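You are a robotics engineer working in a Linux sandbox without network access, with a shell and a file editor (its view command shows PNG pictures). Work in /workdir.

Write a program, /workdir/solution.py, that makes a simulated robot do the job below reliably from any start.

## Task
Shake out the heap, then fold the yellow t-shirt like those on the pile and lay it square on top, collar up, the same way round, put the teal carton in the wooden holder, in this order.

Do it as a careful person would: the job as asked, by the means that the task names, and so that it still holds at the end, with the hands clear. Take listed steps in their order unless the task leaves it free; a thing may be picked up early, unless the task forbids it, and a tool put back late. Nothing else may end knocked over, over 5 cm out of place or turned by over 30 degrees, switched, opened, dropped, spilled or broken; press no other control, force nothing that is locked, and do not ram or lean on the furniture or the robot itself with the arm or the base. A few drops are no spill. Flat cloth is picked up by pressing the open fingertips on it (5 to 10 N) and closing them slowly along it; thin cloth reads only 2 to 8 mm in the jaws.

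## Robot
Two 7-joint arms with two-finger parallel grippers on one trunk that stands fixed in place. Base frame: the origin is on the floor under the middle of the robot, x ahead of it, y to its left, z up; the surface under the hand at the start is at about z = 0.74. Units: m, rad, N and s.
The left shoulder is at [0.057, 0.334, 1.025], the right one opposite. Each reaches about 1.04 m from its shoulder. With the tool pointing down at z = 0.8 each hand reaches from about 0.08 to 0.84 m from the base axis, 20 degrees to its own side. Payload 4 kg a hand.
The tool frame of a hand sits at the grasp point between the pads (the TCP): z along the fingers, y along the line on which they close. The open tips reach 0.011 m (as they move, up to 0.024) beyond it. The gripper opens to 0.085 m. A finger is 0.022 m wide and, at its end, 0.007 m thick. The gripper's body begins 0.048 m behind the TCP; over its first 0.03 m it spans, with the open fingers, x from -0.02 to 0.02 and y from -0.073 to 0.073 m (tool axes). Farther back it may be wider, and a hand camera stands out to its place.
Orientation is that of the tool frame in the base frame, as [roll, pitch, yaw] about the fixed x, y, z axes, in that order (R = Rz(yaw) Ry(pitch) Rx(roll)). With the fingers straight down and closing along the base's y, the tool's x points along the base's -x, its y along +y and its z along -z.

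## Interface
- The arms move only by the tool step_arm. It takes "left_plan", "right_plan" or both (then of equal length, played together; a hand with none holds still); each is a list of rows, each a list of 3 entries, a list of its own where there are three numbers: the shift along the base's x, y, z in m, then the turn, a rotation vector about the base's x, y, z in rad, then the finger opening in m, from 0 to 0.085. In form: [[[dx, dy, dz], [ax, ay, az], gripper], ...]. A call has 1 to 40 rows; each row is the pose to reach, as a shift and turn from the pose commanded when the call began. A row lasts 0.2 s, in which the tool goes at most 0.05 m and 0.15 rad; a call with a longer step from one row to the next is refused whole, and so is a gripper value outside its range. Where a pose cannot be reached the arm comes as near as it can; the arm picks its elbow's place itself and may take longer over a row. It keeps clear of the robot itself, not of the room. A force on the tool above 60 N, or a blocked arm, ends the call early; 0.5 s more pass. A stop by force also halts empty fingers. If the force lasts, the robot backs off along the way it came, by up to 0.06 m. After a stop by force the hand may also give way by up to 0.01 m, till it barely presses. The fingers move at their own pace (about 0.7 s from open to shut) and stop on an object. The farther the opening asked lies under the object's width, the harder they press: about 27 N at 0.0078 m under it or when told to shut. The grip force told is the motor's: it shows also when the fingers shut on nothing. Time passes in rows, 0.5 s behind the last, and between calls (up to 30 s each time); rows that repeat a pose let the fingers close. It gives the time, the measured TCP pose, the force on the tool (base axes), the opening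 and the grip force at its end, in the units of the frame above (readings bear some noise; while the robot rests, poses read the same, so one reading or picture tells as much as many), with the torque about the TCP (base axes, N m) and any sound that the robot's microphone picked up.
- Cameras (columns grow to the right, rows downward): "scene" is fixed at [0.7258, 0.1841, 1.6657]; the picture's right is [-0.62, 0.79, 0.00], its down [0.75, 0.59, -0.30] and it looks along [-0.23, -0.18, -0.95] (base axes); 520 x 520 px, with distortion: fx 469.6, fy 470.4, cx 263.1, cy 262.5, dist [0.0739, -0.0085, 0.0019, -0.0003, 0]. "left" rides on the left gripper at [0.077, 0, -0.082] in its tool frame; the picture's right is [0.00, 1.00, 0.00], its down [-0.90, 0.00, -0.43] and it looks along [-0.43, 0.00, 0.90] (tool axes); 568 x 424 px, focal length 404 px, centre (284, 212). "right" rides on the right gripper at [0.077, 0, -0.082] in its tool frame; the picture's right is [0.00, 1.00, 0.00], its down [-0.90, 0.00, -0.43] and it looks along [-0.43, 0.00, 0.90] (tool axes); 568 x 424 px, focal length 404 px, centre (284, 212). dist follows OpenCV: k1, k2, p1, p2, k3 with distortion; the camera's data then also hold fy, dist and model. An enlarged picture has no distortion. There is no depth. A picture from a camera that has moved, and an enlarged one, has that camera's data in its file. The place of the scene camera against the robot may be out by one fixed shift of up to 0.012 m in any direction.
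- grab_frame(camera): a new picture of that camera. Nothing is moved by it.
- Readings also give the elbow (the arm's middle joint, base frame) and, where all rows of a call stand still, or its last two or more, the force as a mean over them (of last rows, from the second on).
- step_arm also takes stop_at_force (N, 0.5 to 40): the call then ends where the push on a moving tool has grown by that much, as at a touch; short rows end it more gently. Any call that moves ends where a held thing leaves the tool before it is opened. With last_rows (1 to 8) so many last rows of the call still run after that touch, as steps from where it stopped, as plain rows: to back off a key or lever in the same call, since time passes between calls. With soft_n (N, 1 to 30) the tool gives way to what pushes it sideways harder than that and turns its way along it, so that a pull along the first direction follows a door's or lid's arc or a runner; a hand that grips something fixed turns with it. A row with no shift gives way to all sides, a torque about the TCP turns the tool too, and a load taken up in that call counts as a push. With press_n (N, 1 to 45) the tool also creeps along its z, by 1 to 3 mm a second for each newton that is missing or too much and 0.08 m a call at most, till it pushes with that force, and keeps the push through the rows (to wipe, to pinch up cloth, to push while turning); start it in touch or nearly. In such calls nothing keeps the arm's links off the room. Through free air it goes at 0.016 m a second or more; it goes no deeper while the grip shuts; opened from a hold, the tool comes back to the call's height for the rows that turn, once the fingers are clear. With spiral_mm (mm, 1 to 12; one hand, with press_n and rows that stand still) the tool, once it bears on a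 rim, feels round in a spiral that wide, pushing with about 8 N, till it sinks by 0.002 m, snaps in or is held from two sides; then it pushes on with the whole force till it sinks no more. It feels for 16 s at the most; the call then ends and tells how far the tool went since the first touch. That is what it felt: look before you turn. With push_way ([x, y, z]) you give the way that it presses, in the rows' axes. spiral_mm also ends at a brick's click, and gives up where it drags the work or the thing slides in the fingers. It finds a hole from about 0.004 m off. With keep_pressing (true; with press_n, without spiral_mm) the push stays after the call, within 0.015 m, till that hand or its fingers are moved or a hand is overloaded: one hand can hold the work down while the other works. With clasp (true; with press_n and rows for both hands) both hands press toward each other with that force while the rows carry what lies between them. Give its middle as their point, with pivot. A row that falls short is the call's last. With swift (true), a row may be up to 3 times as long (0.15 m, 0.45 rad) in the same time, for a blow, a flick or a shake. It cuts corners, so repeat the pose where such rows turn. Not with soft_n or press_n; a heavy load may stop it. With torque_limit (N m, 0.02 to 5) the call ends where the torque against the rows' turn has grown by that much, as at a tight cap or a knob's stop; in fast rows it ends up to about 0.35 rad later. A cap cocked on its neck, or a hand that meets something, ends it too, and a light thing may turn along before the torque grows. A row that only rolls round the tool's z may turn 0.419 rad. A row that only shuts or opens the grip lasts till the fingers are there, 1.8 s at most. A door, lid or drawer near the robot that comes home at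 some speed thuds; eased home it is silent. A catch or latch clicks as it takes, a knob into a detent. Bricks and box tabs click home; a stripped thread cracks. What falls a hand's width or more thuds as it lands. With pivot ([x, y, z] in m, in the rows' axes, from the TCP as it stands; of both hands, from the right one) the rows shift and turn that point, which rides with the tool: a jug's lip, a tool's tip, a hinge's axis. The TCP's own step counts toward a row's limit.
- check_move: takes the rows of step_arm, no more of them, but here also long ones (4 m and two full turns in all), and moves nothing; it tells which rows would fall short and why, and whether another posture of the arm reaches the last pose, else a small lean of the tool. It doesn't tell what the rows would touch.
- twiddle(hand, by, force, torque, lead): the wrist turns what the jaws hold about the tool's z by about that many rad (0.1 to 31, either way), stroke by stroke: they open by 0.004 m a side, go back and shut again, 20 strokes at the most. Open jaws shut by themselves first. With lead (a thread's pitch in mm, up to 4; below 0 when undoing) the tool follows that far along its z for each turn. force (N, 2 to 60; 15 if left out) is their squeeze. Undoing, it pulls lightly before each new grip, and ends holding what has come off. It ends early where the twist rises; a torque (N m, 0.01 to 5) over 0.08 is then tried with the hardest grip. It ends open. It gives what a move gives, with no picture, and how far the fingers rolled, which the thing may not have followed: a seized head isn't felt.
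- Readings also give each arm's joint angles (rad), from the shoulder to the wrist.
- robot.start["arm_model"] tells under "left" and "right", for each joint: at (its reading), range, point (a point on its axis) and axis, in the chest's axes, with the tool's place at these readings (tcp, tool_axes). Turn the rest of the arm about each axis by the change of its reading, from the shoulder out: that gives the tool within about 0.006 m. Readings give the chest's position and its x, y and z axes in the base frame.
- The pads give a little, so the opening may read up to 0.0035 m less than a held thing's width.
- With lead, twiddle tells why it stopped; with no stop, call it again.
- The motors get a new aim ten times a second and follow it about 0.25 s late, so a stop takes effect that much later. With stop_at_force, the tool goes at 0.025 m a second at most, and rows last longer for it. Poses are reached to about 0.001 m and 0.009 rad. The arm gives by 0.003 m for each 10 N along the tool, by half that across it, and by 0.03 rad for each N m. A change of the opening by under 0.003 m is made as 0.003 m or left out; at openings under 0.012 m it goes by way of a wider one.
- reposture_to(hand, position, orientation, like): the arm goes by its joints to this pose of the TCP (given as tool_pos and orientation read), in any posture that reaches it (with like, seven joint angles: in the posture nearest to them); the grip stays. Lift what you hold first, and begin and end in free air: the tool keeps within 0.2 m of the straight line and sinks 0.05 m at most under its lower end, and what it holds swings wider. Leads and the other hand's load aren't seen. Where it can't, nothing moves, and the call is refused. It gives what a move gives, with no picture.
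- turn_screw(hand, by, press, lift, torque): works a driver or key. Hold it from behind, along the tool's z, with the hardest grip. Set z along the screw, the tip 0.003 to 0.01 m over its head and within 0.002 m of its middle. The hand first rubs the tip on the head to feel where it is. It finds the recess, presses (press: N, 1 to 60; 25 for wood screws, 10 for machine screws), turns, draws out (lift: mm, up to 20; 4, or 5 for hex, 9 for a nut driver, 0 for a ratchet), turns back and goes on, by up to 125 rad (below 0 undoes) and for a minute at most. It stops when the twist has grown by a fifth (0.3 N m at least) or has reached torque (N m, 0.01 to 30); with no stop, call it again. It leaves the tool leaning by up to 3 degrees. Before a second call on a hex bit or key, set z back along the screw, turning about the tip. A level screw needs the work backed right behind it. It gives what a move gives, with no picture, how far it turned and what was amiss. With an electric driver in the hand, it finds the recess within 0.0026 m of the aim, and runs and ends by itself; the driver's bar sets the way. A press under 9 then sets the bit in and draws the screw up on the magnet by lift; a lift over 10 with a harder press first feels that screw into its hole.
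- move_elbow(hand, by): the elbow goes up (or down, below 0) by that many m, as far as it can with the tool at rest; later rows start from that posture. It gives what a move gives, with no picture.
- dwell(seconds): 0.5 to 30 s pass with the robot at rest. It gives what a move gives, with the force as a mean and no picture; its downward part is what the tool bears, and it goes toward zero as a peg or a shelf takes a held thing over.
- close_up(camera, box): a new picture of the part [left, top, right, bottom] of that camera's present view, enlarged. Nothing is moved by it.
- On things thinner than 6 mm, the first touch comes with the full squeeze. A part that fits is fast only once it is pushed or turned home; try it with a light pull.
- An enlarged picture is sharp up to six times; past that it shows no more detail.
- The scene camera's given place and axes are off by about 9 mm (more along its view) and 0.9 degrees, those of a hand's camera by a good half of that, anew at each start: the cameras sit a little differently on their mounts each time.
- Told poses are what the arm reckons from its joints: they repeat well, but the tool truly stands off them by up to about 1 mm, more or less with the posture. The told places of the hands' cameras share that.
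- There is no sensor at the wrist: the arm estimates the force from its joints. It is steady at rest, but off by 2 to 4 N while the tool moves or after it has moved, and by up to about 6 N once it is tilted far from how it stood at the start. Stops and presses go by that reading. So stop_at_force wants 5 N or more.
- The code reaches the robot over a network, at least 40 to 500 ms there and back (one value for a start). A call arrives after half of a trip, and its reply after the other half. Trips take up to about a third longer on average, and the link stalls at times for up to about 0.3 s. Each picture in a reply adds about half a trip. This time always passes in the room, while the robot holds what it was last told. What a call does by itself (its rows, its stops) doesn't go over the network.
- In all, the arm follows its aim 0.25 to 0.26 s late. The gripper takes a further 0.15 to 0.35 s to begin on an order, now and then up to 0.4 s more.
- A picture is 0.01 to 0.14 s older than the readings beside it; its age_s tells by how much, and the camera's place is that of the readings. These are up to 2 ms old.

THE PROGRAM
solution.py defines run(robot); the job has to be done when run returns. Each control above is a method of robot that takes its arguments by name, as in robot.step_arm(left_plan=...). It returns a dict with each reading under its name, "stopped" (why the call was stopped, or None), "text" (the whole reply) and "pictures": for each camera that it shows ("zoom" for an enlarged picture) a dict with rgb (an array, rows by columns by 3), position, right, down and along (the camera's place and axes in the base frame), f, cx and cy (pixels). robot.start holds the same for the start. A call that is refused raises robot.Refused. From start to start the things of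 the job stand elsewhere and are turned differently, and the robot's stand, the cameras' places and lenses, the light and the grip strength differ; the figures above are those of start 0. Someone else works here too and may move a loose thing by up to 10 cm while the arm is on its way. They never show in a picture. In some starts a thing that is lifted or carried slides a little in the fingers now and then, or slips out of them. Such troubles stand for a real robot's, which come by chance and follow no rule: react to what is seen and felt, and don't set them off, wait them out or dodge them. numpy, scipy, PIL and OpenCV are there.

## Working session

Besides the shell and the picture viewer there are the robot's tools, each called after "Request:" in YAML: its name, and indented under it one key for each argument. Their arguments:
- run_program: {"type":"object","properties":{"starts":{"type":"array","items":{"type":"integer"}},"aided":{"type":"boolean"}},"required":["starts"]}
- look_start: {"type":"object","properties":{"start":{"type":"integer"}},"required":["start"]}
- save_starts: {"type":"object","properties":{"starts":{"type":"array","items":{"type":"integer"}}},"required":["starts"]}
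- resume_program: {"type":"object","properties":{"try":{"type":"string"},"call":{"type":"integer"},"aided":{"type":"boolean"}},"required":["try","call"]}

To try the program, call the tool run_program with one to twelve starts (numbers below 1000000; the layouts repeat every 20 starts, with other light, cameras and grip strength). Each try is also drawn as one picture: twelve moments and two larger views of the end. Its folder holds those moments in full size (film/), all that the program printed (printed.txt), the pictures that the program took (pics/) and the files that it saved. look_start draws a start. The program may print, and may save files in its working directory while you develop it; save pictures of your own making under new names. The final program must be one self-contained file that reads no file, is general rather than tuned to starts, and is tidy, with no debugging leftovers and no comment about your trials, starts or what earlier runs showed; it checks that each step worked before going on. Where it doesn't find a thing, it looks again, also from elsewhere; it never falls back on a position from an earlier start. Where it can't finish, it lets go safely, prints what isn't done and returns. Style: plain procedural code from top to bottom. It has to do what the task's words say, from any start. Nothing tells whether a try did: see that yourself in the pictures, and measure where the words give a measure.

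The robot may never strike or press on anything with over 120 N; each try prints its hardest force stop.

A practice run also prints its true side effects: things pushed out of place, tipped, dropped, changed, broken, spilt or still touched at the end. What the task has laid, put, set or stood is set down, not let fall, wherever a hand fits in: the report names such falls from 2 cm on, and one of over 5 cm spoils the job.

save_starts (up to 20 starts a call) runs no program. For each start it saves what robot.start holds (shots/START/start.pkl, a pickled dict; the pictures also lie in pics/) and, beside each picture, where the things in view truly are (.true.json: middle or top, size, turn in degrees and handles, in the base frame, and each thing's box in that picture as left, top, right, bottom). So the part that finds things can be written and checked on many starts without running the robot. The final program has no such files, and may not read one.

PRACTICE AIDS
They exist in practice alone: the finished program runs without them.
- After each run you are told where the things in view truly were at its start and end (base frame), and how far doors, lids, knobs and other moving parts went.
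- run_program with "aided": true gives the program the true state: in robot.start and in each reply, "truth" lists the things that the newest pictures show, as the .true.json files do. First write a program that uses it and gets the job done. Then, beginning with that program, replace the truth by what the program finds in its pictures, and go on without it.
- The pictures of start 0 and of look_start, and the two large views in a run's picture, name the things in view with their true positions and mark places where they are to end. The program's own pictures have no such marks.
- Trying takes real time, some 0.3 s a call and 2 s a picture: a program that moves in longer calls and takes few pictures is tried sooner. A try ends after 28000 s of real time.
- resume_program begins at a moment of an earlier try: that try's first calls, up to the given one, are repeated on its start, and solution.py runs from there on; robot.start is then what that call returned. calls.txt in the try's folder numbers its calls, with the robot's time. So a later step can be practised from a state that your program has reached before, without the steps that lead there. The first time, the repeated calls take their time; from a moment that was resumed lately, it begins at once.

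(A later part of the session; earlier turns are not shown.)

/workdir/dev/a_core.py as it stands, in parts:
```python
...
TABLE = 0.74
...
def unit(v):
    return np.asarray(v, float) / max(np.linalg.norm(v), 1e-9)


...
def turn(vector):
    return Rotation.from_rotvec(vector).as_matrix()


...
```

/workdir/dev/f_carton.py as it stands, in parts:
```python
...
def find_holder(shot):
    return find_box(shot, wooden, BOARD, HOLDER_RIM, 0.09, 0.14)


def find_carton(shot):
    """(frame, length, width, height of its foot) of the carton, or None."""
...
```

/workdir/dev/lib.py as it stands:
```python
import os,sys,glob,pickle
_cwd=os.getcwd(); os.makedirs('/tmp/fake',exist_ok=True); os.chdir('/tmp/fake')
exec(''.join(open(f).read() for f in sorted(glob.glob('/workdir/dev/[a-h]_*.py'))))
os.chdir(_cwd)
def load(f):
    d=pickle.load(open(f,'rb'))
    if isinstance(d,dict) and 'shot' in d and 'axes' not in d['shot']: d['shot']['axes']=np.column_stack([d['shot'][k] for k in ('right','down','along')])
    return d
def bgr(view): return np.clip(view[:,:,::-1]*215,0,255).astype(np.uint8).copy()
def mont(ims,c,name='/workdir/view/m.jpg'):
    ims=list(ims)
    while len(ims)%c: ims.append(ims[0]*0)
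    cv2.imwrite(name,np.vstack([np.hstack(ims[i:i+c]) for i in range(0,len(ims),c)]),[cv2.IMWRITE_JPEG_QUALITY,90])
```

Request:
run_program:
  starts: [1,2,4,6,8,9,11,12,14,15,17,19]
  aided: true

```text
start 1: the program ran to its end; ended at 69 s after 36 calls; force stops 0; side effects: none; picture: runs/017_start1/film.png
truly, at the start (base frame, m): yellow t-shirt middle [0.652, 0.07, 0.775], its own corners (two of the hem, then the upper outer ends) [[0.608, 0.077, 0.741], [0.658, 0.097, 0.742], [0.767, 0.08, 0.741], [0.612, 0.012, 0.741]], the middle of its top edge [0.681, 0.069, 0.796], 18% lying open; teal carton middle [0.565, 0.307, 0.763], turned -107.0 degrees; wooden holder top [0.7, 0.256, 0.753], turned -111.0 degrees
truly, at the end (base frame, m): yellow t-shirt middle [0.652, 0.07, 0.775], its own corners (two of the hem, then the upper outer ends) [[0.608, 0.077, 0.741], [0.658, 0.097, 0.742], [0.767, 0.08, 0.741], [0.612, 0.012, 0.741]], the middle of its top edge [0.681, 0.069, 0.796], 18% lying open; teal carton middle [0.707, 0.255, 0.767], turned -111.0 degrees; wooden holder top [0.7, 0.256, 0.753], turned -111.0 degrees; folded yellow t-shirt middle [0.688, 0.434, 0.78], turned -110.0 degrees; pile board middle [0.678, 0.395, 0.753], turned -111.0 degrees; folded yellow t-shirt middle [0.697, 0.437, 0.759], turned -112.0 degrees

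start 2: the program ran to its end; ended at 74 s after 36 calls; force stops 0; side effects: none; picture: runs/017_start2/film.png
truly, at the start (base frame, m): yellow t-shirt middle [0.652, 0.07, 0.775], its own corners (two of the hem, then the upper outer ends) [[0.608, 0.077, 0.741], [0.658, 0.097, 0.742], [0.767, 0.08, 0.741], [0.612, 0.012, 0.741]], the middle of its top edge [0.681, 0.069, 0.796], 18% lying open; teal carton middle [0.541, 0.266, 0.763], turned -91.0 degrees; wooden holder top [0.685, 0.253, 0.753], turned -95.0 degrees; folded yellow t-shirt middle [0.624, 0.421, 0.78], turned -94.0 degrees; pile board middle [0.626, 0.381, 0.753], turned -95.0 degrees; folded yellow t-shirt middle [0.634, 0.421, 0.759], turned -96.0 degrees
truly, at the end (base frame, m): yellow t-shirt middle [0.652, 0.07, 0.775], its own corners (two of the hem, then the upper outer ends) [[0.608, 0.077, 0.741], [0.658, 0.097, 0.742], [0.767, 0.08, 0.741], [0.612, 0.012, 0.741]], the middle of its top edge [0.681, 0.069, 0.796], 18% lying open; teal carton middle [0.684, 0.257, 0.767], turned -95.0 degrees; wooden holder top [0.685, 0.253, 0.753], turned -95.0 degrees; folded yellow t-shirt middle [0.624, 0.421, 0.78], turned -94.0 degrees; pile board middle [0.626, 0.381, 0.753], turned -95.0 degrees; folded yellow t-shirt middle [0.634, 0.421, 0.759], turned -96.0 degrees

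start 4: the program crashed; ended at 84 s after 41 calls; force stops 0; side effects: none; picture: runs/017_start4/film.png
truly, at the start (base frame, m): yellow t-shirt middle [0.656, 0.073, 0.772], its own corners (two of the hem, then the upper outer ends) [[0.66, -0.006, 0.741], [0.651, 0.066, 0.741], [0.754, 0.123, 0.741], [0.579, 0.019, 0.741]], the middle of its top edge [0.678, 0.157, 0.745], 20% lying open; teal carton middle [0.562, 0.289, 0.763], turned -93.0 degrees; wooden holder top [0.706, 0.272, 0.753], turned -97.0 degrees; folded yellow t-shirt middle [0.651, 0.442, 0.78], turned -96.0 degrees; pile board middle [0.651, 0.401, 0.753], turned -97.0 degrees; folded yellow t-shirt middle [0.661, 0.439, 0.759], turned -98.0 degrees
truly, at the end (base frame, m): yellow t-shirt middle [0.656, 0.073, 0.772], its own corners (two of the hem, then the upper outer ends) [[0.66, -0.006, 0.741], [0.651, 0.066, 0.741], [0.754, 0.123, 0.741], [0.579, 0.019, 0.741]], the middle of its top edge [0.678, 0.157, 0.745], 20% lying open; teal carton middle [0.71, 0.279, 0.773], turned -97.0 degrees; wooden holder top [0.706, 0.272, 0.753], turned -97.0 degrees; folded yellow t-shirt middle [0.651, 0.442, 0.78], turned -96.0 degrees; pile board middle [0.651, 0.401, 0.753], turned -97.0 degrees; folded yellow t-shirt middle [0.661, 0.439, 0.759], turned -98.0 degrees
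Traceback (most recent call last):
  File "solution.py", line 795, in run
    stow_carton()
    ~~~~~~~~~~~^^
  File "solution.py", line 773, in stow_carton
    holder, length, width = search(find_holder, "holder")
                            ~~~~~~^^^^^^^^^^^^^^^^^^^^^^^
  File "solution.py", line 727, in search
    raise Failed(f"the {name} is nowhere to be seen")
<run_path>.Failed: the holder is nowhere to be seen

start 6: the program ran to its end; ended at 86 s after 36 calls; force stops 0; side effects: none; picture: runs/017_start6/film.png
truly, at the start (base frame, m): yellow t-shirt middle [0.656, 0.073, 0.772], its own corners (two of the hem, then the upper outer ends) [[0.66, -0.006, 0.741], [0.651, 0.066, 0.741], [0.754, 0.122, 0.741], [0.579, 0.018, 0.741]], the middle of its top edge [0.678, 0.157, 0.745], 20% lying open; teal carton middle [0.546, 0.291, 0.763], turned -92.0 degrees; wooden holder top [0.69, 0.276, 0.753], turned -96.0 degrees; folded yellow t-shirt middle [0.632, 0.445, 0.78], turned -95.0 degrees; pile board middle [0.633, 0.404, 0.753], turned -96.0 degrees; folded yellow t-shirt middle [0.642, 0.444, 0.759], turned -97.0 degrees
truly, at the end (base frame, m): yellow t-shirt middle [0.656, 0.073, 0.772], its own corners (two of the hem, then the upper outer ends) [[0.66, -0.006, 0.741], [0.651, 0.066, 0.741], [0.754, 0.122, 0.741], [0.579, 0.018, 0.741]], the middle of its top edge [0.678, 0.157, 0.745], 20% lying open; teal carton middle [0.697, 0.281, 0.767], turned -97.0 degrees; wooden holder top [0.69, 0.276, 0.753], turned -96.0 degrees; folded yellow t-shirt middle [0.632, 0.445, 0.78], turned -95.0 degrees; pile board middle [0.633, 0.404, 0.753], turned -96.0 degrees; folded yellow t-shirt middle [0.642, 0.444,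 0.759], turned -97.0 degrees

start 8: the program ran to its end; ended at 108 s after 55 calls; force stops 0; side effects: none; picture: runs/017_start8/film.png
truly, at the start (base frame, m): yellow t-shirt middle [0.674, 0.067, 0.772], its own corners (two of the hem, then the upper outer ends) [[0.67, 0.146, 0.741], [0.679, 0.074, 0.741], [0.576, 0.018, 0.741], [0.751, 0.122, 0.741]], the middle of its top edge [0.652, -0.017, 0.745], 20% lying open; teal carton middle [0.571, 0.261, 0.763], turned -82.0 degrees; wooden holder top [0.715, 0.271, 0.753], turned -86.0 degrees; folded yellow t-shirt middle [0.629, 0.428, 0.78], turned -85.0 degrees; pile board middle [0.637, 0.388, 0.753], turned -86.0 degrees; folded yellow t-shirt middle [0.641, 0.435, 0.759], turned -87.0 degrees
truly, at the end (base frame, m): yellow t-shirt middle [0.674, 0.067, 0.772], its own corners (two of the hem, then the upper outer ends) [[0.67, 0.146, 0.741], [0.679, 0.074, 0.741], [0.576, 0.018, 0.741], [0.751, 0.122, 0.741]], the middle of its top edge [0.652, -0.017, 0.745], 20% lying open; teal carton middle [0.718, 0.281, 0.767], turned -86.0 degrees; wooden holder top [0.715, 0.271, 0.753], turned -86.0 degrees; folded yellow t-shirt middle [0.629, 0.428, 0.78], turned -85.0 degrees; pile board middle [0.637, 0.388, 0.753], turned -86.0 degrees; folded yellow t-shirt middle [0.641, 0.435, 0.759], turned -87.0 degrees

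start 9: the program ran to its end; ended at 93 s after 63 calls; force stops 0; side effects: none; picture: runs/017_start9/film.png
truly, at the start (base frame, m): yellow t-shirt middle [0.674, 0.067, 0.772], its own corners (two of the hem, then the upper outer ends) [[0.67, 0.146, 0.741], [0.679, 0.074, 0.741], [0.576, 0.018, 0.741], [0.751, 0.122, 0.741]], the middle of its top edge [0.652, -0.017, 0.745], 20% lying open; teal carton middle [0.552, 0.285, 0.763], turned -85.0 degrees; wooden holder top [0.697, 0.287, 0.753], turned -89.0 degrees; pile board middle [0.626, 0.408, 0.753], turned -89.0 degrees; folded yellow t-shirt middle [0.62, 0.448, 0.78], turned -88.0 degrees; folded yellow t-shirt middle [0.63, 0.453, 0.759], turned -91.0 degrees
truly, at the end (base frame, m): yellow t-shirt middle [0.674, 0.067, 0.772], its own corners (two of the hem, then the upper outer ends) [[0.67, 0.146, 0.741], [0.679, 0.074, 0.741], [0.576, 0.018, 0.741], [0.751, 0.122, 0.741]], the middle of its top edge [0.652, -0.017, 0.745], 20% lying open; teal carton middle [0.696, 0.294, 0.773], turned -90.0 degrees; wooden holder top [0.697, 0.287, 0.753], turned -89.0 degrees; folded yellow t-shirt middle [0.62, 0.448, 0.78], turned -88.0 degrees; pile board middle [0.626, 0.408, 0.753], turned -89.0 degrees; folded yellow t-shirt middle [0.63, 0.453, 0.759], turned -91.0 degrees

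start 11: the program ran to its end; ended at 69 s after 36 calls; force stops 0; side effects: none; picture: runs/017_start11/film.png
truly, at the start (base frame, m): yellow t-shirt middle [0.678, 0.07, 0.775], its own corners (two of the hem, then the upper outer ends) [[0.722, 0.063, 0.741], [0.672, 0.043, 0.742], [0.562, 0.061, 0.741], [0.718, 0.128, 0.741]], the middle of its top edge [0.649, 0.071, 0.796], 18% lying open; teal carton middle [0.54, 0.266, 0.763], turned -89.0 degrees; wooden holder top [0.685, 0.258, 0.753], turned -93.0 degrees; folded yellow t-shirt middle [0.619, 0.424, 0.78], turned -92.0 degrees; pile board middle [0.622, 0.384, 0.753], turned -93.0 degrees; folded yellow t-shirt middle [0.629, 0.425, 0.759], turned -95.0 degrees
truly, at the end (base frame, m): yellow t-shirt middle [0.678, 0.07, 0.775], its own corners (two of the hem, then the upper outer ends) [[0.722, 0.063, 0.741], [0.672, 0.043, 0.742], [0.562, 0.061, 0.741], [0.718, 0.128, 0.741]], the middle of its top edge [0.649, 0.071, 0.796], 18% lying open; teal carton middle [0.688, 0.264, 0.773], turned -93.0 degrees; wooden holder top [0.685, 0.258, 0.753], turned -93.0 degrees; folded yellow t-shirt middle [0.619, 0.424, 0.78], turned -92.0 degrees; pile board middle [0.622, 0.384, 0.753], turned -93.0 degrees; folded yellow t-shirt middle [0.629, 0.425, 0.759], turned -95.0 degrees

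start 12: the program ran to its end; ended at 68 s after 36 calls; force stops 0; side effects: none; picture: runs/017_start12/film.png
truly, at the start (base frame, m): yellow t-shirt middle [0.674, 0.067, 0.772], its own corners (two of the hem, then the upper outer ends) [[0.67, 0.146, 0.741], [0.679, 0.074, 0.741], [0.576, 0.018, 0.741], [0.751, 0.122, 0.741]], the middle of its top edge [0.652, -0.017, 0.745], 20% lying open; teal carton middle [0.544, 0.261, 0.763], turned -90.0 degrees; wooden holder top [0.689, 0.251, 0.753], turned -94.0 degrees; pile board middle [0.627, 0.378, 0.753], turned -94.0 degrees; folded yellow t-shirt middle [0.625, 0.418, 0.78], turned -93.0 degrees; folded yellow t-shirt middle [0.635, 0.419, 0.759], turned -95.0 degrees
truly, at the end (base frame, m): yellow t-shirt middle [0.674, 0.067, 0.772], its own corners (two of the hem, then the upper outer ends) [[0.67, 0.146, 0.741], [0.679, 0.074, 0.741], [0.576, 0.018, 0.741], [0.751, 0.122, 0.741]], the middle of its top edge [0.652, -0.017, 0.745], 20% lying open; teal carton middle [0.694, 0.257, 0.767], turned -93.0 degrees; wooden holder top [0.689, 0.251, 0.753], turned -94.0 degrees; folded yellow t-shirt middle [0.625, 0.418, 0.78], turned -93.0 degrees; pile board middle [0.627, 0.378, 0.753], turned -94.0 degrees; folded yellow t-shirt middle [0.635, 0.419, 0.759], turned -95.0 degrees

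start 14: the program crashed; ended at 113 s after 83 calls; force stops 0; side effects: none; picture: runs/017_start14/film.png
truly, at the start (base frame, m): yellow t-shirt middle [0.656, 0.073, 0.772], its own corners (two of the hem, then the upper outer ends) [[0.66, -0.006, 0.741], [0.651, 0.066, 0.741], [0.754, 0.123, 0.741], [0.579, 0.019, 0.741]], the middle of its top edge [0.678, 0.157, 0.745], 20% lying open; teal carton middle [0.572, 0.281, 0.763], turned -98.0 degrees; wooden holder top [0.714, 0.25, 0.753], turned -102.0 degrees; pile board middle [0.672, 0.384, 0.753], turned -102.0 degrees; folded yellow t-shirt middle [0.675, 0.424, 0.78], turned -101.0 degrees; folded yellow t-shirt middle [0.685, 0.422, 0.759], turned -104.0 degrees
truly, at the end (base frame, m): yellow t-shirt middle [0.656, 0.073, 0.772], its own corners (two of the hem, then the upper outer ends) [[0.66, -0.006, 0.741], [0.651, 0.066, 0.741], [0.754, 0.123, 0.741], [0.579, 0.019, 0.741]], the middle of its top edge [0.678, 0.157, 0.745], 20% lying open; teal carton middle [0.572, 0.281, 0.763], turned -98.0 degrees; wooden holder top [0.714, 0.25, 0.753], turned -102.0 degrees; folded yellow t-shirt middle [0.675, 0.424, 0.78], turned -101.0 degrees; pile board middle [0.672, 0.384, 0.753], turned -102.0 degrees; folded yellow t-shirt middle [0.685, 0.422, 0.759], turned -104.0 degrees
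Traceback (most recent call last):
  File "solution.py", line 795, in run
    stow_carton()
    ~~~~~~~~~~~^^
  File "solution.py", line 785, in stow_carton
    raise Failed("the carton will not go into the holder")
<run_path>.Failed: the carton will not go into the holder

start 15: the program ran to its end; ended at 77 s after 40 calls; force stops 0; side effects: none; picture: runs/017_start15/film.png
truly, at the start (base frame, m): yellow t-shirt middle [0.678, 0.071, 0.775], its own corners (two of the hem, then the upper outer ends) [[0.722, 0.063, 0.741], [0.672, 0.044, 0.742], [0.562, 0.061, 0.741], [0.718, 0.128, 0.741]], the middle of its top edge [0.649, 0.071, 0.796], 18% lying open; teal carton middle [0.574, 0.262, 0.763], turned -81.0 degrees; wooden holder top [0.719, 0.274, 0.753], turned -85.0 degrees; folded yellow t-shirt middle [0.63, 0.43, 0.78], turned -84.0 degrees; pile board middle [0.639, 0.39, 0.753], turned -85.0 degrees; folded yellow t-shirt middle [0.642, 0.438, 0.759], turned -86.0 degrees
truly, at the end (base frame, m): yellow t-shirt middle [0.678, 0.071, 0.775], its own corners (two of the hem, then the upper outer ends) [[0.722, 0.063, 0.741], [0.672, 0.044, 0.742], [0.562, 0.061, 0.741], [0.718, 0.128, 0.741]], the middle of its top edge [0.649, 0.071, 0.796], 18% lying open; teal carton middle [0.715, 0.266, 0.767], turned -85.0 degrees; wooden holder top [0.719, 0.274, 0.753], turned -85.0 degrees; pile board middle [0.639, 0.39, 0.753], turned -85.0 degrees; folded yellow t-shirt middle [0.63, 0.43, 0.78], turned -84.0 degrees

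start 17: the program ran to its end; ended at 73 s after 36 calls; force stops 0; side effects: none; picture: runs/017_start17/film.png
truly, at the start (base frame, m): yellow t-shirt middle [0.656, 0.073, 0.772], its own corners (two of the hem, then the upper outer ends) [[0.66, -0.006, 0.741], [0.651, 0.066, 0.741], [0.754, 0.123, 0.741], [0.579, 0.019, 0.741]], the middle of its top edge [0.678, 0.157, 0.745], 20% lying open; teal carton middle [0.521, 0.261, 0.763], turned -87.0 degrees; wooden holder top [0.666, 0.258, 0.753], turned -91.0 degrees; folded yellow t-shirt middle [0.595, 0.422, 0.78], turned -90.0 degrees; pile board middle [0.599, 0.382, 0.753], turned -91.0 degrees; folded yellow t-shirt middle [0.605, 0.425, 0.759], turned -93.0 degrees
truly, at the end (base frame, m): yellow t-shirt middle [0.656, 0.073, 0.772], its own corners (two of the hem, then the upper outer ends) [[0.66, -0.006, 0.741], [0.651, 0.066, 0.741], [0.754, 0.123, 0.741], [0.579, 0.019, 0.741]], the middle of its top edge [0.678, 0.157, 0.745], 20% lying open; teal carton middle [0.674, 0.262, 0.767], turned -92.0 degrees; wooden holder top [0.666, 0.258, 0.753], turned -91.0 degrees; folded yellow t-shirt middle [0.595, 0.422, 0.78], turned -90.0 degrees; pile board middle [0.599, 0.382, 0.753], turned -91.0 degrees; folded yellow t-shirt middle [0.605, 0.425, 0.759], turned -93.0 degrees

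start 19: the program ran to its end; ended at 67 s after 36 calls; force stops 0; side effects: none; picture: runs/017_start19/film.png
truly, at the start (base frame, m): yellow t-shirt middle [0.678, 0.071, 0.775], its own corners (two of the hem, then the upper outer ends) [[0.722, 0.063, 0.741], [0.672, 0.044, 0.742], [0.562, 0.061, 0.741], [0.718, 0.128, 0.741]], the middle of its top edge [0.649, 0.071, 0.796], 18% lying open; teal carton middle [0.574, 0.305, 0.763], turned -101.0 degrees; wooden holder top [0.714, 0.268, 0.753], turned -105.0 degrees; folded yellow t-shirt middle [0.684, 0.444, 0.78], turned -104.0 degrees; pile board middle [0.678, 0.404, 0.753], turned -105.0 degrees; folded yellow t-shirt middle [0.694, 0.444, 0.759], turned -106.0 degrees
truly, at the end (base frame, m): yellow t-shirt middle [0.678, 0.071, 0.775], its own corners (two of the hem, then the upper outer ends) [[0.722, 0.063, 0.741], [0.672, 0.044, 0.742], [0.562, 0.061, 0.741], [0.718, 0.128, 0.741]], the middle of its top edge [0.649, 0.071, 0.796], 18% lying open; teal carton middle [0.705, 0.261, 0.767], turned -105.0 degrees; wooden holder top [0.714, 0.268, 0.753], turned -105.0 degrees; folded yellow t-shirt middle [0.684, 0.444, 0.78], turned -104.0 degrees; pile board middle [0.678, 0.404, 0.753], turned -105.0 degrees; folded yellow t-shirt middle [0.694, 0.444, 0.759], turned -106.0 degrees
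```

```bash
cd /workdir; for s in 1 2 4 6 8 9 11 12 14 15 17 19; do echo $s $(grep '^CAL' runs/017_start$s/log.txt); done; grep -h -e '^RIGHT' -e '^HOLDER' -e '^CARTON' runs/017_start{1,14}/log.txt | sed -e 's/np.float64//g; s/array//g; s/\([0-9]\.[0-9][0-9][0-9]\)[0-9]*/\1/g' | cut -c1-330 | head -9; grep -A8 '^CARTON' runs/017_start14/log.txt | sed -n 2,9p | cut -c1-220
```

```text
1 CAL right [ 56.6 -50.7 691.6 2.7 299.9 553.8] 200 79 CAL left [-6.0000e-01 1.0000e+00 4.2650e+02 -6.1700e+01 1.4000e+01 -1.5822e+03] 487 199
2 CAL right [ 51.7 -46.3 640.6 64.2 196. 344. ] 187 83 CAL left [ 4.0000e-01 -2.0000e-01 4.3350e+02 7.7700e+01 -1.1000e+00 -1.2944e+03] 572 224
4 CAL right [ 21. -19.5 330.7 -20.5 -6.7 -272.7] 219 119 CAL left [-1.1000e+00 3.0000e-01 4.3020e+02 -3.6300e+01 6.3000e+01 -1.4392e+03] 609 213
6 CAL right [ 35.2 -36.8 598.4 121.5 294.3 -172.9] 148 60 CAL left [-1.3000e+00 1.2000e+00 4.1750e+02 -2.4900e+01 1.6600e+01 -1.3039e+03] 492 221
8 CAL right [-11.6 8.6 -9.8 38.3 38.4 1. ] 298 147 CAL left [-6.0000e-01 2.3000e+00 4.2370e+02 -1.6300e+01 -2.4000e+00 -1.2572e+03] 649 281
9 CAL right [ 4. -4.8 154.6 12.8 -26.1 -251.1] 164 79 CAL left [-2.000e-01 -1.200e+00 4.090e+02 1.511e+02 3.313e+02 -3.212e+02] 436 178
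11 CAL right [ 30.4 -28.4 424.3 72.7 -109.5 -248.7] 256 117 CAL left [-1.6000e+00 6.0000e-01 4.3610e+02 -1.1600e+01 5.4900e+01 -1.1943e+03] 407 182
12 CAL right [ 30.4 -29.3 433. 114. -179.4 -332.3] 323 115 CAL left [ -3. 2.1 416.4 -56.7 91.2 -1166.7] 473 208
14 CAL right [ 32. -28. 450.7 41.3 104.9 114.9] 305 151 CAL left [-1.0000e-01 6.0000e-01 4.2940e+02 -6.9600e+01 3.2800e+01 -1.4789e+03] 623 241
15 CAL right [ 44. -41.3 589.3 -755.6 324.4 -56.6] 320 134 CAL left [ 4.000e-01 3.000e-01 4.286e+02 1.236e+02 -6.300e+01 -1.550e+03] 522 257
17 CAL right [ 26.9 -13.1 454.2 118.6 94.2 -158.2] 200 47 CAL left [ 3.0000e-01 5.0000e-01 4.2680e+02 -4.3000e+01 1.1200e+01 -1.0422e+03] 385 201
19 CAL right [ -5.8 3.6 57.2 26.3 3.3 -83.7] 168 98 CAL left [ 1.100e+00 -5.000e-01 4.334e+02 -4.820e+01 3.640e+01 -1.632e+03] 539 207
RIGHT (([ 0.700,  0.259, -0.355  ]), (0.111), (0.077)) {'name': 'wooden holder', 'top': [0.7, 0.256, 0.753], 'size': [0.056, 0.096], 'yaw': -111.0} (([ 0.562,  0.313, -0.283 ]), (0.073), (0.043), 0.009) {'name': 'teal carton', 'centre': [0.565, 0.307, 0.763], 'size': [0.038, 0.07, 0.028], 'yaw': -107.0, 'tilt': 0, 'foot_top_z': 
HOLDER [ 0.705  0.250 -0.367] 0.107 0.070 {'name': 'wooden holder', 'top': [0.7, 0.256, 0.753], 'size': [0.056, 0.096], 'yaw': -111.0} (([ 0.570,  0.301, -0.291]), (0.073), (0.042), 0.009)
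CARTON (([ 0.570,  0.301, -0.291]), (0.073), (0.042), 0.009) (([ 0.559 ,  0.304, -0.295]), (0.067), (0.038), 0.009) {'name': 'teal carton', 'centre': [0.565, 0.307, 0.763], 'size': [0.038, 0.07, 0.028], 'yaw': -107.0, 'tilt': 0, 'foot_top_z': [0.749, 0.777]}
HOLDER [ 0.705  0.250 -0.358] 0.107 0.070 {'name': 'wooden holder', 'top': [0.7, 0.256, 0.753], 'size': [0.056, 0.096], 'yaw': -111.0} (([ 0.716,  0.247 , -0.380]), (0.069), (0.041), 0.0)
RIGHT (([ 0.714,  0.249, -0.211 ]), (0.108), (0.074)) {'name': 'wooden holder', 'top': [0.714, 0.25, 0.753], 'size': [0.056, 0.096], 'yaw': -102.0} (([ 0.573,  0.282 , -0.110]), (0.070), (0.041), 0.009) {'name': 'teal carton', 'centre': [0.572, 0.281, 0.763], 'size': [0.038, 0.07, 0.028], 'yaw': -98.0, 'tilt': 0, 'foot_top_z': [
HOLDER [ 0.721   0.244 -0.218] 0.109 0.071 {'name': 'wooden holder', 'top': [0.714, 0.25, 0.753], 'size': [0.056, 0.096], 'yaw': -102.0} (([ 0.577,  0.275, -0.141]), (0.073), (0.042), 0.009)
CARTON (([ 0.577,  0.275, -0.141]), (0.073), (0.042), 0.009) (([ 0.569,  0.279, -0.141]), (0.073), (0.040), 0.009) {'name': 'teal carton', 'centre': [0.572, 0.281, 0.763], 'size': [0.038, 0.07, 0.028], 'yaw': -98.0, 'tilt': 0, 'foot_top_z': [0.749, 0.777]}
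HOLDER [ 0.721  0.243 -0.218] 0.109 0.071 {'name': 'wooden holder', 'top': [0.714, 0.25, 0.753], 'size': [0.056, 0.096], 'yaw': -102.0} (([ 0.577,  0.276, -0.148]), (0.073), (0.042), 0.009)
CARTON (([ 0.577,  0.276, -0.148]), (0.073), (0.042), 0.009) (([ 0.569,  0.278, -0.124]), (0.073), (0.040), 0.009) {'name': 'teal carton', 'centre': [0.572, 0.281, 0.763], 'size': [0.038, 0.07, 0.028], 'yaw': -98.0, 'tilt': 0, 'foot_top_z': [0.749, 0.777]}
  rows 3 gap 0.472
  l t=51.1 w1 [0.576 0.287 0.888] e0.087 r0.25 0.0852 [-0.4, 0.5, 0.2] [3.0, -0.6, 3.0, 1.6, 3.1, -0.9, -1.6] 
  rows 23 gap 0.477
  l t=53.1 w1 [0.573 0.287 0.859] e0.084 r0.20 0.0852 [-0.6, -0.5, 0.9] [3.0, -0.7, 3.0, 1.6, 3.1, -0.9, -1.5] 
  rows 1 gap 0.482
  l t=53.9 w0 [0.574 0.287 0.86 ] e0.000 r0.00 0.0852 [-1.0, -0.6, 1.0] [3.0, -0.7, 3.0, 1.6, 3.1, -0.9, -1.5] 
  rows 3 gap 0.465
  l t=55.1 w1 [0.574 0.286 0.959] e0.001 r0.00 0.0852 [-0.6, 1.0, -0.4] [3.0, -0.5, 3.0, 1.4, 3.1, -1.1, -1.6] 
```

```bash
cd /workdir; for s in 14 9 8 4; do echo == $s; grep -e '^  l t' -e '^post.* left' runs/017_start$s/log.txt | awk 'NR==1 || (NR>=7 && NR<=13)' | cut -c1-140; done; grep -c 'e0.0[1-9]' runs/017*/log.txt | tr '\n' ' '; grep -h '^  r t' runs/017_start14/log.txt | head -5 | cut -c1-140
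cat > /tmp/p3.py <<'E'
exec(open('/workdir/dev/lib.py').read())
def cal(shots):
    sift, views = cv2.SIFT_create(contrastThreshold=0.015), []
    for shot in shots:
        points, looks = sift.detectAndCompute(cv2.cvtColor(shot["rgb"], cv2.COLOR_RGB2GRAY), None)
        rays = [unit([p.pt[0] - shot["cx"], p.pt[1] - shot["cy"], shot["f"]]) for p in points]
        views.append((shot["position"], shot["axes"], rays, looks))
    pairs = []
    for one, other in itertools.combinations(views, 2):
        matches = [best for best, second in cv2.BFMatcher().knnMatch(one[3], other[3], k=2) if best.distance < 0.75 * second.distance]
        rays = np.array([[one[2][m.queryIdx], other[2][m.trainIdx]] for m in matches]).reshape(-1, 2, 3)
        pairs.append((one, other, rays[np.linalg.norm(rays[:, 0] - rays[:, 1], axis=1) > 0.01]))
    def gaps(mount):
        found = [0.3 * mount[:3], 0.15 * mount[3:]]
        for one, other, rays in pairs:
            base = unit(one[0] - other[0] + (one[1] - other[1]) @ mount[:3])
            a, b = rays[:, 0] @ (one[1] @ turn(mount[3:])).T, rays[:, 1] @ (other[1] @ turn(mount[3:])).T
            found.append(np.cross(a, b) @ base / np.hypot(np.linalg.norm(np.cross(a, base), axis=1), np.linalg.norm(np.cross(b, base), axis=1)))
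        return np.concatenate(found)
    mount = np.zeros(6)
    for scale in (0.01, 0.003, 0.001):
        mount = optimize.least_squares(gaps, mount, loss="cauchy", f_scale=scale).x
    g=abs(gaps(mount))
    return mount,len(g),(g<0.002).sum(),np.median(g[g<0.004])
def fix(shot,mount): return {**shot,'position':shot['position']+shot['axes']@mount[:3],'axes':shot['axes']@turn(mount[3:])}
for s in (1,2,4,6,8,9,11,12,14,15,17,19):
    D=[load(f) for f in sorted(glob.glob(f'runs/017_start{s}/0*_cal.pkl'))]
    L=load(glob.glob(f'runs/017_start{s}/09_look.pkl')[0]); T=L['truth']; hf=np.array([*T['wooden holder']['top'][:2],0])
    for hand,ds in (('r',D[:4]),('l',D[4:])):
        m,n,k,med=cal([d['shot'] for d in ds]); o='%2d %s %s %d/%d %.1f'%(s,hand,np.round(m*1000).astype(int),k,n,med*1000)
        for d in (ds[:2] if hand=='r' else [ds[1],L]):
            for mm in (m*0,m):
                h=find_holder(fix(d['shot'],mm)); o+=' %s'%(np.round((h[0][:2]-hf[:2])*1000).astype(int) if h else None)
            o+=' |'
        print(o)
E
python3 /tmp/p3.py
```

```text
== 14
posture left 8.3 [-0.061, 0.068, -0.061, 1.798, 0.003, 1.077, 0.003]
  l t=32.0 w2 [0.705 0.301 1.051] e0.001 r0.01 0.0852 [-0.3, 1.1, 0.1] [0.1, 0.8, 0.1, 0.6, -0.0, 1.6, -0.0] 
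  l t=34.3 w2 [0.617 0.267 1.033] e0.000 r0.00 0.0852 [-0.1, 1.0, -0.4] [0.9, 0.8, 1.2, 1.2, -0.3, 1.4, -1.1] 
  l t=38.4 w4 [0.469 0.3   1.028] e0.000 r0.01 0.0852 [0.0, 4.2, 2.2] [3.0, 0.1, 3.0, 2.4, 0.1, -0.0, -0.1] 
  l t=45.2 w4 [0.607 0.328 1.033] e0.001 r0.01 0.0852 [0.3, 2.2, 1.3] [2.5, -0.5, 2.6, 1.5, 3.0, -1.0, -2.0] 
  l t=47.5 w1 [0.572 0.304 1.076] e0.006 r0.08 0.0852 [0.3, 2.5, 0.9] [3.0, -0.1, 3.1, 1.8, 3.1, -0.7, -3.0] 
  l t=50.0 w1 [0.578 0.286 0.917] e0.040 r0.31 0.0852 [0.6, 1.3, 1.8] [3.1, -0.6, 3.1, 1.5, 3.1, -1.0, -1.7] 
  l t=51.1 w1 [0.576 0.287 0.888] e0.087 r0.25 0.0852 [-0.4, 0.5, 0.2] [3.0, -0.6, 3.0, 1.6, 3.1, -0.9, -1.6] 
== 9
posture left 8.1 [-0.051, 0.068, -0.051, 1.798, 0.005, 1.075, 0.003]
  l t=31.6 w2 [0.705 0.299 1.051] e0.001 r0.01 0.0853 [-0.9, 0.3, -1.0] [0.1, 0.8, 0.1, 0.6, -0.0, 1.6, -0.0] 
  l t=34.0 w1 [0.616 0.266 1.033] e0.001 r0.01 0.0853 [0.4, -0.2, 0.1] [0.9, 0.8, 1.2, 1.2, -0.3, 1.4, -1.1] 
  l t=38.0 w2 [0.468 0.299 1.028] e0.001 r0.01 0.0853 [-0.3, -0.4, -1.6] [3.1, 0.1, 3.0, 2.4, -0.1, -0.0, 0.1] 
  l t=42.8 w3 [0.607 0.327 1.033] e0.001 r0.01 0.0853 [-0.6, -0.6, -1.3] [2.5, -0.5, 2.6, 1.5, -0.2, 1.0, 1.1] 
  l t=45.4 w2 [0.569 0.3   1.08 ] e0.001 r0.01 0.0853 [-0.9, -1.6, -1.3] [2.9, -0.1, 2.8, 1.8, 0.1, 0.7, -0.1] 
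  l t=48.4 w2 [0.546 0.295 0.878] e0.001 r0.01 0.0853 [-0.2, 0.1, 0.7] [2.7, -0.7, 2.4, 1.6, 0.5, 1.0, 1.0] 
  l t=49.7 w1 [0.563 0.288 0.803] e0.002 r0.00 0.0853 [0.2, 0.1, 0.4] [2.8, -0.8, 2.5, 1.6, 0.6, 0.9, 0.9] 
== 8
posture left 8.3 [-0.079, 0.07, -0.082, 1.794, 0.009, 1.079, -0.005]
  l t=37.0 w2 [0.705 0.3   1.051] e0.000 r0.01 0.0852 [-0.8, 2.2, 0.8] [0.0, 0.8, -0.1, 0.6, 0.0, 1.6, -0.1] 
  l t=40.1 w2 [0.617 0.266 1.033] e0.001 r0.01 0.0852 [-2.6, 0.3, -0.9] [0.9, 0.8, 1.1, 1.2, -0.3, 1.3, -1.1] 
  l t=44.9 w3 [0.469 0.3   1.028] e0.001 r0.01 0.0852 [-2.2, -0.3, 0.8] [3.1, 0.1, 3.1, 2.4, 0.3, -0.0, -0.3] 
  l t=53.4 w4 [0.608 0.328 1.032] e0.000 r0.01 0.0852 [-1.0, -0.4, -2.0] [0.4, 0.6, 1.0, 1.5, 2.2, -1.4, -1.5] 
  l t=56.5 w2 [0.569 0.3   1.08 ] e0.001 r0.00 0.0852 [-1.8, 0.7, -0.8] [1.2, 0.5, 1.7, 1.8, 2.2, -1.0, -2.4] 
  l t=60.5 w2 [0.576 0.27  0.878] e0.001 r0.00 0.0852 [-1.8, -0.4, -0.8] [0.7, 0.8, 1.0, 1.5, 2.4, -1.2, -1.2] 
  l t=62.5 w1 [0.58  0.261 0.801] e0.001 r0.00 0.0852 [-1.4, 0.0, -2.1] [0.6, 0.9, 0.9, 1.6, 2.3, -1.1, -1.2] 
== 4
posture left 8.1 [-0.014, 0.065, -0.012, 1.801, 0.002, 1.073, 0.002]
  l t=35.1 w2 [0.706 0.299 1.05 ] e0.001 r0.00 0.0853 [-1.9, 0.0, 1.1] [0.0, 0.8, 0.0, 0.6, -0.0, 1.6, -0.0] 
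  l t=38.1 w2 [0.617 0.267 1.033] e0.001 r0.01 0.0853 [-1.8, 1.4, 1.9] [0.9, 0.8, 1.2, 1.2, -0.3, 1.3, -1.1] 
  l t=42.8 w2 [0.469 0.3   1.028] e0.000 r0.01 0.0853 [-1.2, 0.2, 0.5] [3.0, 0.1, 3.0, 2.4, -0.1, 0.0, 0.1] 
  l t=51.3 w4 [0.607 0.328 1.033] e0.000 r0.00 0.0853 [-2.1, 0.3, -0.1] [2.5, -0.5, 2.6, 1.5, -0.2, 1.0, 1.1] 
  l t=54.5 w1 [0.569 0.3   1.08 ] e0.001 r0.00 0.0853 [-0.8, -0.1, 0.0] [2.9, -0.1, 2.8, 1.8, 0.1, 0.7, -0.1] 
  l t=58.5 w2 [0.564 0.295 0.878] e0.001 r0.01 0.0853 [-2.1, 1.2, 1.3] [2.7, -0.7, 2.4, 1.6, 0.5, 1.1, 1.1] 
  l t=60.3 w1 [0.567 0.284 0.802] e0.001 r0.01 0.0853 [-2.1, 0.7, 1.8] [2.8, -0.8, 2.5, 1.6, 0.6, 0.9, 1.0] 
runs/017_start1/log.txt:0 runs/017_start11/log.txt:1 runs/017_start12/log.txt:0 runs/017_start14/log.txt:10 runs/017_start15/log.txt:0 runs/017_start17/log.txt:0 runs/017_start19/log.txt:0 runs/017_start2/log.txt:0 runs/017_start4/log.txt:1 runs/017_start6/log.txt:0 runs/017_start8/log.txt:1 runs/017_start9/log.txt:4   r t=19.0 w2 [0.7   0.028 1.05 ] e0.001 r0.01 0.0852 [-1.3, 1.3, -1.7] [0.5, 0.9, -0.0, 0.5, 0.1, 1.4, -0.5] 
  r t=21.4 w2 [0.612 0.06  1.033] e0.001 r0.01 0.0852 [0.0, 0.4, -0.6] [1.1, 1.0, 1.1, 0.6, -0.4, 1.6, -1.6] 
  r t=23.9 w1 [0.469 0.029 1.028] e0.001 r0.00 0.0852 [-0.5, 1.9, -0.9] [1.9, 0.6, 1.2, 1.9, 0.2, 0.5, -1.1] 
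  r t=26.9 w2 [6.070e-01 1.000e-03 1.033e+00] e0.001 r0.00 0.0852 [-1.7, 2.0, 0.2] [0.3, 0.5, -0.2, 1.3, -0.1, 0.9, 0.5] 
  r t=29.4 w2 [0.544 0.049 1.13 ] e0.001 r0.00 0.0852 [-0.4, 2.0, -1.6] [1.3, 0.5, 0.9, 1.2, -0.1, 1.1, -0.6] 
 1 r [-11   8   0  16  24  11] 63/200 1.2 [-1  3] [-1  1] | [-3  1] [-1  1] |
 1 l [-4  5 -1 -2 -6 -1] 311/487 0.5 [7 4] [-1  1] | [ 5 -5] [0 1] |
 2 r [ 0 -4  2 -9  0 -3] 78/187 0.6 [-1 -4] [-2 -5] | [-1 -3] [-1 -4] |
 2 l [ 0 -2 -4 -1 10  6] 272/572 1.1 [-5  1] [-1  1] | [-1  5] [1 0] |
 4 r [-10   1  -4 -15  19   6] 99/219 1.0 [ 7 -6] [ 1 -4] | [  1 -12] [1 0] |
 4 l [ 5  1 -1 -3  0 -3] 385/609 0.5 [-4  4] [0 0] | [4 6] [2 1] |
 6 r [  27   -9   52  -15  -58 -114] 42/148 1.3 [-2  2] [-21 -25] | [2 1] None |
 6 l [ 1  7  6  8 -3 -4] 275/492 0.6 [4 2] [ 1 -1] | [ 5 -2] [2 0] |
 8 r [ 4 -5 -2  6  0 -1] 151/298 0.6 [-4  1] [ 2 -3] | None None |
 8 l [  0  -2  27 -14  23   4] 388/649 0.9 [-7  7] [-5  2] | [6 9] [-4  1] |
 9 r [-12  -2 -27  -3  28  35] 69/164 0.9 [-5 -7] [4 2] | None None |
 9 l [12 -5 -3  1 -2  0] 290/436 0.5 [-12  -2] [ 0 -1] | [-5 10] [ 1 -1] |
11 r [ -1   3  13   3  -3 -12] 129/256 0.8 [2 0] [-1 -4] | [ 0 -1] [-2 -4] |
11 l [  0   3 -15  -3  18 -11] 274/407 0.6 [-6  9] [1 1] | [4 9] [2 1] |
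12 r [  3   2 -14 -11  -4   3] 147/323 0.7 [ 8 -4] [2 1] | [  5 -11] [2 2] |
12 l [  0   8 -72   5   6 -65] 239/473 1.0 [0 6] [16 -4] | [4 4] [12 -3] |
14 r [-10   8  -1  18  27   4] 111/305 1.2 [ 1 -2] [ 1 -5] | None [ 0 -6] |
14 l [  0  -2   2 -16 -13  -1] 399/623 0.7 [8 2] [1 1] | [ 8 -6] [3 1] |
15 r [-12  11 -20  25  19   7] 87/320 1.0 [  0 -12] [3 1] | None None |
15 l [-4 -3 -8  5 -2  9] 392/522 0.4 [ 3 -6] [ 2 -1] | [-5 -4] [2 0] |
17 r [  2   0 -20  10   1  -7] 95/200 0.8 [-4 -2] [-3  6] | [0 3] [-1  7] |
17 l [ -2   8  -8  -2  -7 -26] 261/385 0.6 [7 7] [1 1] | [ 9 -4] [2 1] |
19 r [ -8  -2 -14   4  13   6] 86/168 0.9 [-4 -8] [2 0] | None None |
19 l [ 0 -5  1  9  0  2] 351/539 0.5 [-3 -8] [ 0 -1] | [-8 -1] [ 0 -1] |
```

```bash
cd /workdir; cat > /tmp/p3.py <<'E'
exec(open('/workdir/dev/lib.py').read())
def matched_rays(shots):
    sift = cv2.SIFT_create(contrastThreshold=0.015)
    found = [sift.detectAndCompute(cv2.cvtColor(shot["rgb"], cv2.COLOR_RGB2GRAY), None) for shot in shots]
    for pair in itertools.combinations([k for k in range(len(shots)) if len(found[k][0]) > 1], 2):
        for best, second in cv2.BFMatcher().knnMatch(*(found[k][1] for k in pair), k=2):
            if best.distance < 0.8 * second.distance:
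                pixels = [found[k][0][i].pt for k, i in zip(pair, (best.queryIdx, best.trainIdx))]
                rays = [unit([u - shots[k]["cx"], v - shots[k]["cy"], shots[k]["f"]]) for k, (u, v) in zip(pair, pixels)]
                yield pair, rays
def cal(shots):
    pairs, rays = map(np.array, zip(*matched_rays(shots)))
    origins, axes = (np.array([shot[key] for shot in shots])[pairs] for key in ("position", "axes"))
    def cast(mount):
        return origins + axes @ mount[:3], np.einsum("nkij,nkj->nki", axes @ turn(mount[3:]), rays)
    starts, ways = cast(np.zeros(6))
    spots = starts + ways * ((TABLE + 0.03 - starts[..., 2]) / ways[..., 2])[..., None]
    sound = np.linalg.norm(spots[:, 0] - spots[:, 1], axis=1) < 0.05
    def gaps(mount):
        starts, ways = cast(mount)
        normals = np.cross(ways[:, 0], ways[:, 1])
        return (np.sum(normals * (starts[:, 0] - starts[:, 1]), axis=1) / np.linalg.norm(normals, axis=1))[sound]
    mount = np.zeros(6)
    for scale in (0.008, 0.004, 0.002, 0.001, 0.0005, 0.0005):
        weights = 1 / np.hypot(1, gaps(mount) / scale) ** 2
        mount = optimize.least_squares(lambda m: np.concatenate([weights * gaps(m), 0.2 * m[:3], 0.1 * m[3:]]), mount).x
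    g=abs(gaps(mount))
    return mount,len(g),(g<0.001).sum(),np.median(g[g<0.004])
def fix(shot,mount): return {**shot,'position':shot['position']+shot['axes']@mount[:3],'axes':shot['axes']@turn(mount[3:])}
for s in (1,2,4,6,8,9,11,12,14,15,17,19):
    D=[load(f) for f in sorted(glob.glob(f'runs/017_start{s}/0*_cal.pkl'))]
    L=load(glob.glob(f'runs/017_start{s}/09_look.pkl')[0]); T=L['truth']; hf=np.array([*T['wooden holder']['top'][:2],0])
    C=load(glob.glob(f'runs/017_start{s}/10_look.pkl')[0]); cf=T['teal carton']['centre']
    for hand,ds in (('l',D[4:]+[L]),):
        m,n,k,med=cal([d['shot'] for d in ds]); o='%2d %s %s %d/%d %.1f'%(s,hand,np.round(m*1000).astype(int),k,n,med*1000)
        for d in [ds[0],ds[1],L]:
            h=find_holder(fix(d['shot'],m)); o+=' %s'%(np.round(np.append(h[0][:2]-hf[:2],h[1:3])*1000).astype(int) if h else None)
        h=find_carton(fix(C['shot'],m)); o+=' | %s'%(np.round(np.append(h[0][:2]-cf[:2],h[1:3])*1000).astype(int) if h else None)
        print(o)
E
python3 /tmp/p3.py
```

```text
 1 l [  0  -3   2 -21 -14 -13] 636/969 0.5 [  0   1 108  68] [  0   2 106  70] [ -1   2 106  70] | [-3 -1 67 38]
 2 l [ 0 -2  0 -1  9  6] 589/982 0.5 [  0   1 110  70] [ -1   1 110  71] [  1   0 109  71] | [ 2 -1 70 38]
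 4 l [  0  -2  -1 -10  13  -5] 748/1005 0.4 [  2   1 110  71] [  0   1 110  71] [  2   1 109  72] | [ 3 -4 70 38]
 6 l [  1  -2   7 -15  -2  -3] 550/817 0.4 [  1  -1 111  71] [  1   0 111  72] [  0  -1 109  72] | [-1 -6 70 38]
 8 l [  4  -2  -8 -13  11  -2] 884/1148 0.3 [  3   0 112  71] [  2   0 111  72] [  3   0 109  72] | [ 3 -2 74 42]
 9 l [ 6 -1  4 11 12 -2] 547/726 0.4 [  1   0 108  70] [ -1   0 108  70] [  1   0 108  70] | [ 4  1 71 41]
11 l [  0  -2   1 -16  17  -2] 491/690 0.4 [  0   3 105  67] [ -1   2 105  68] [ -1   2 104  68] | [ 4  0 64 36]
12 l [  0  -3   6 -21   9 -14] 459/850 0.8 [  0   2 108  69] [  2   1 108  69] [ -2   1 107  69] | [ 0  0 68 38]
14 l [  0  -2  -3 -16 -14   2] 816/1135 0.4 [  3   1 111  70] [  2   1 110  71] [  4   1 110  72] | [ 1 -2 74 40]
15 l [  0  -3  -2   5 -12   1] 720/926 0.3 [  1   0 110  70] [  1   0 108  71] [  0   1 108  71] | [-2 -1 71 39]
17 l [ -6   5  -3 -10   3 -14] 505/661 0.3 [  1   1 110  70] [  0   1 108  70] [  0   1 108  70] | [ 1  0 73 39]
19 l [ 0 -2  2 16  0  4] 736/934 0.3 [  0  -1 109  69] [ -1  -1 108  71] [  0  -1 108  71] | [ 1  1 70 40]
```

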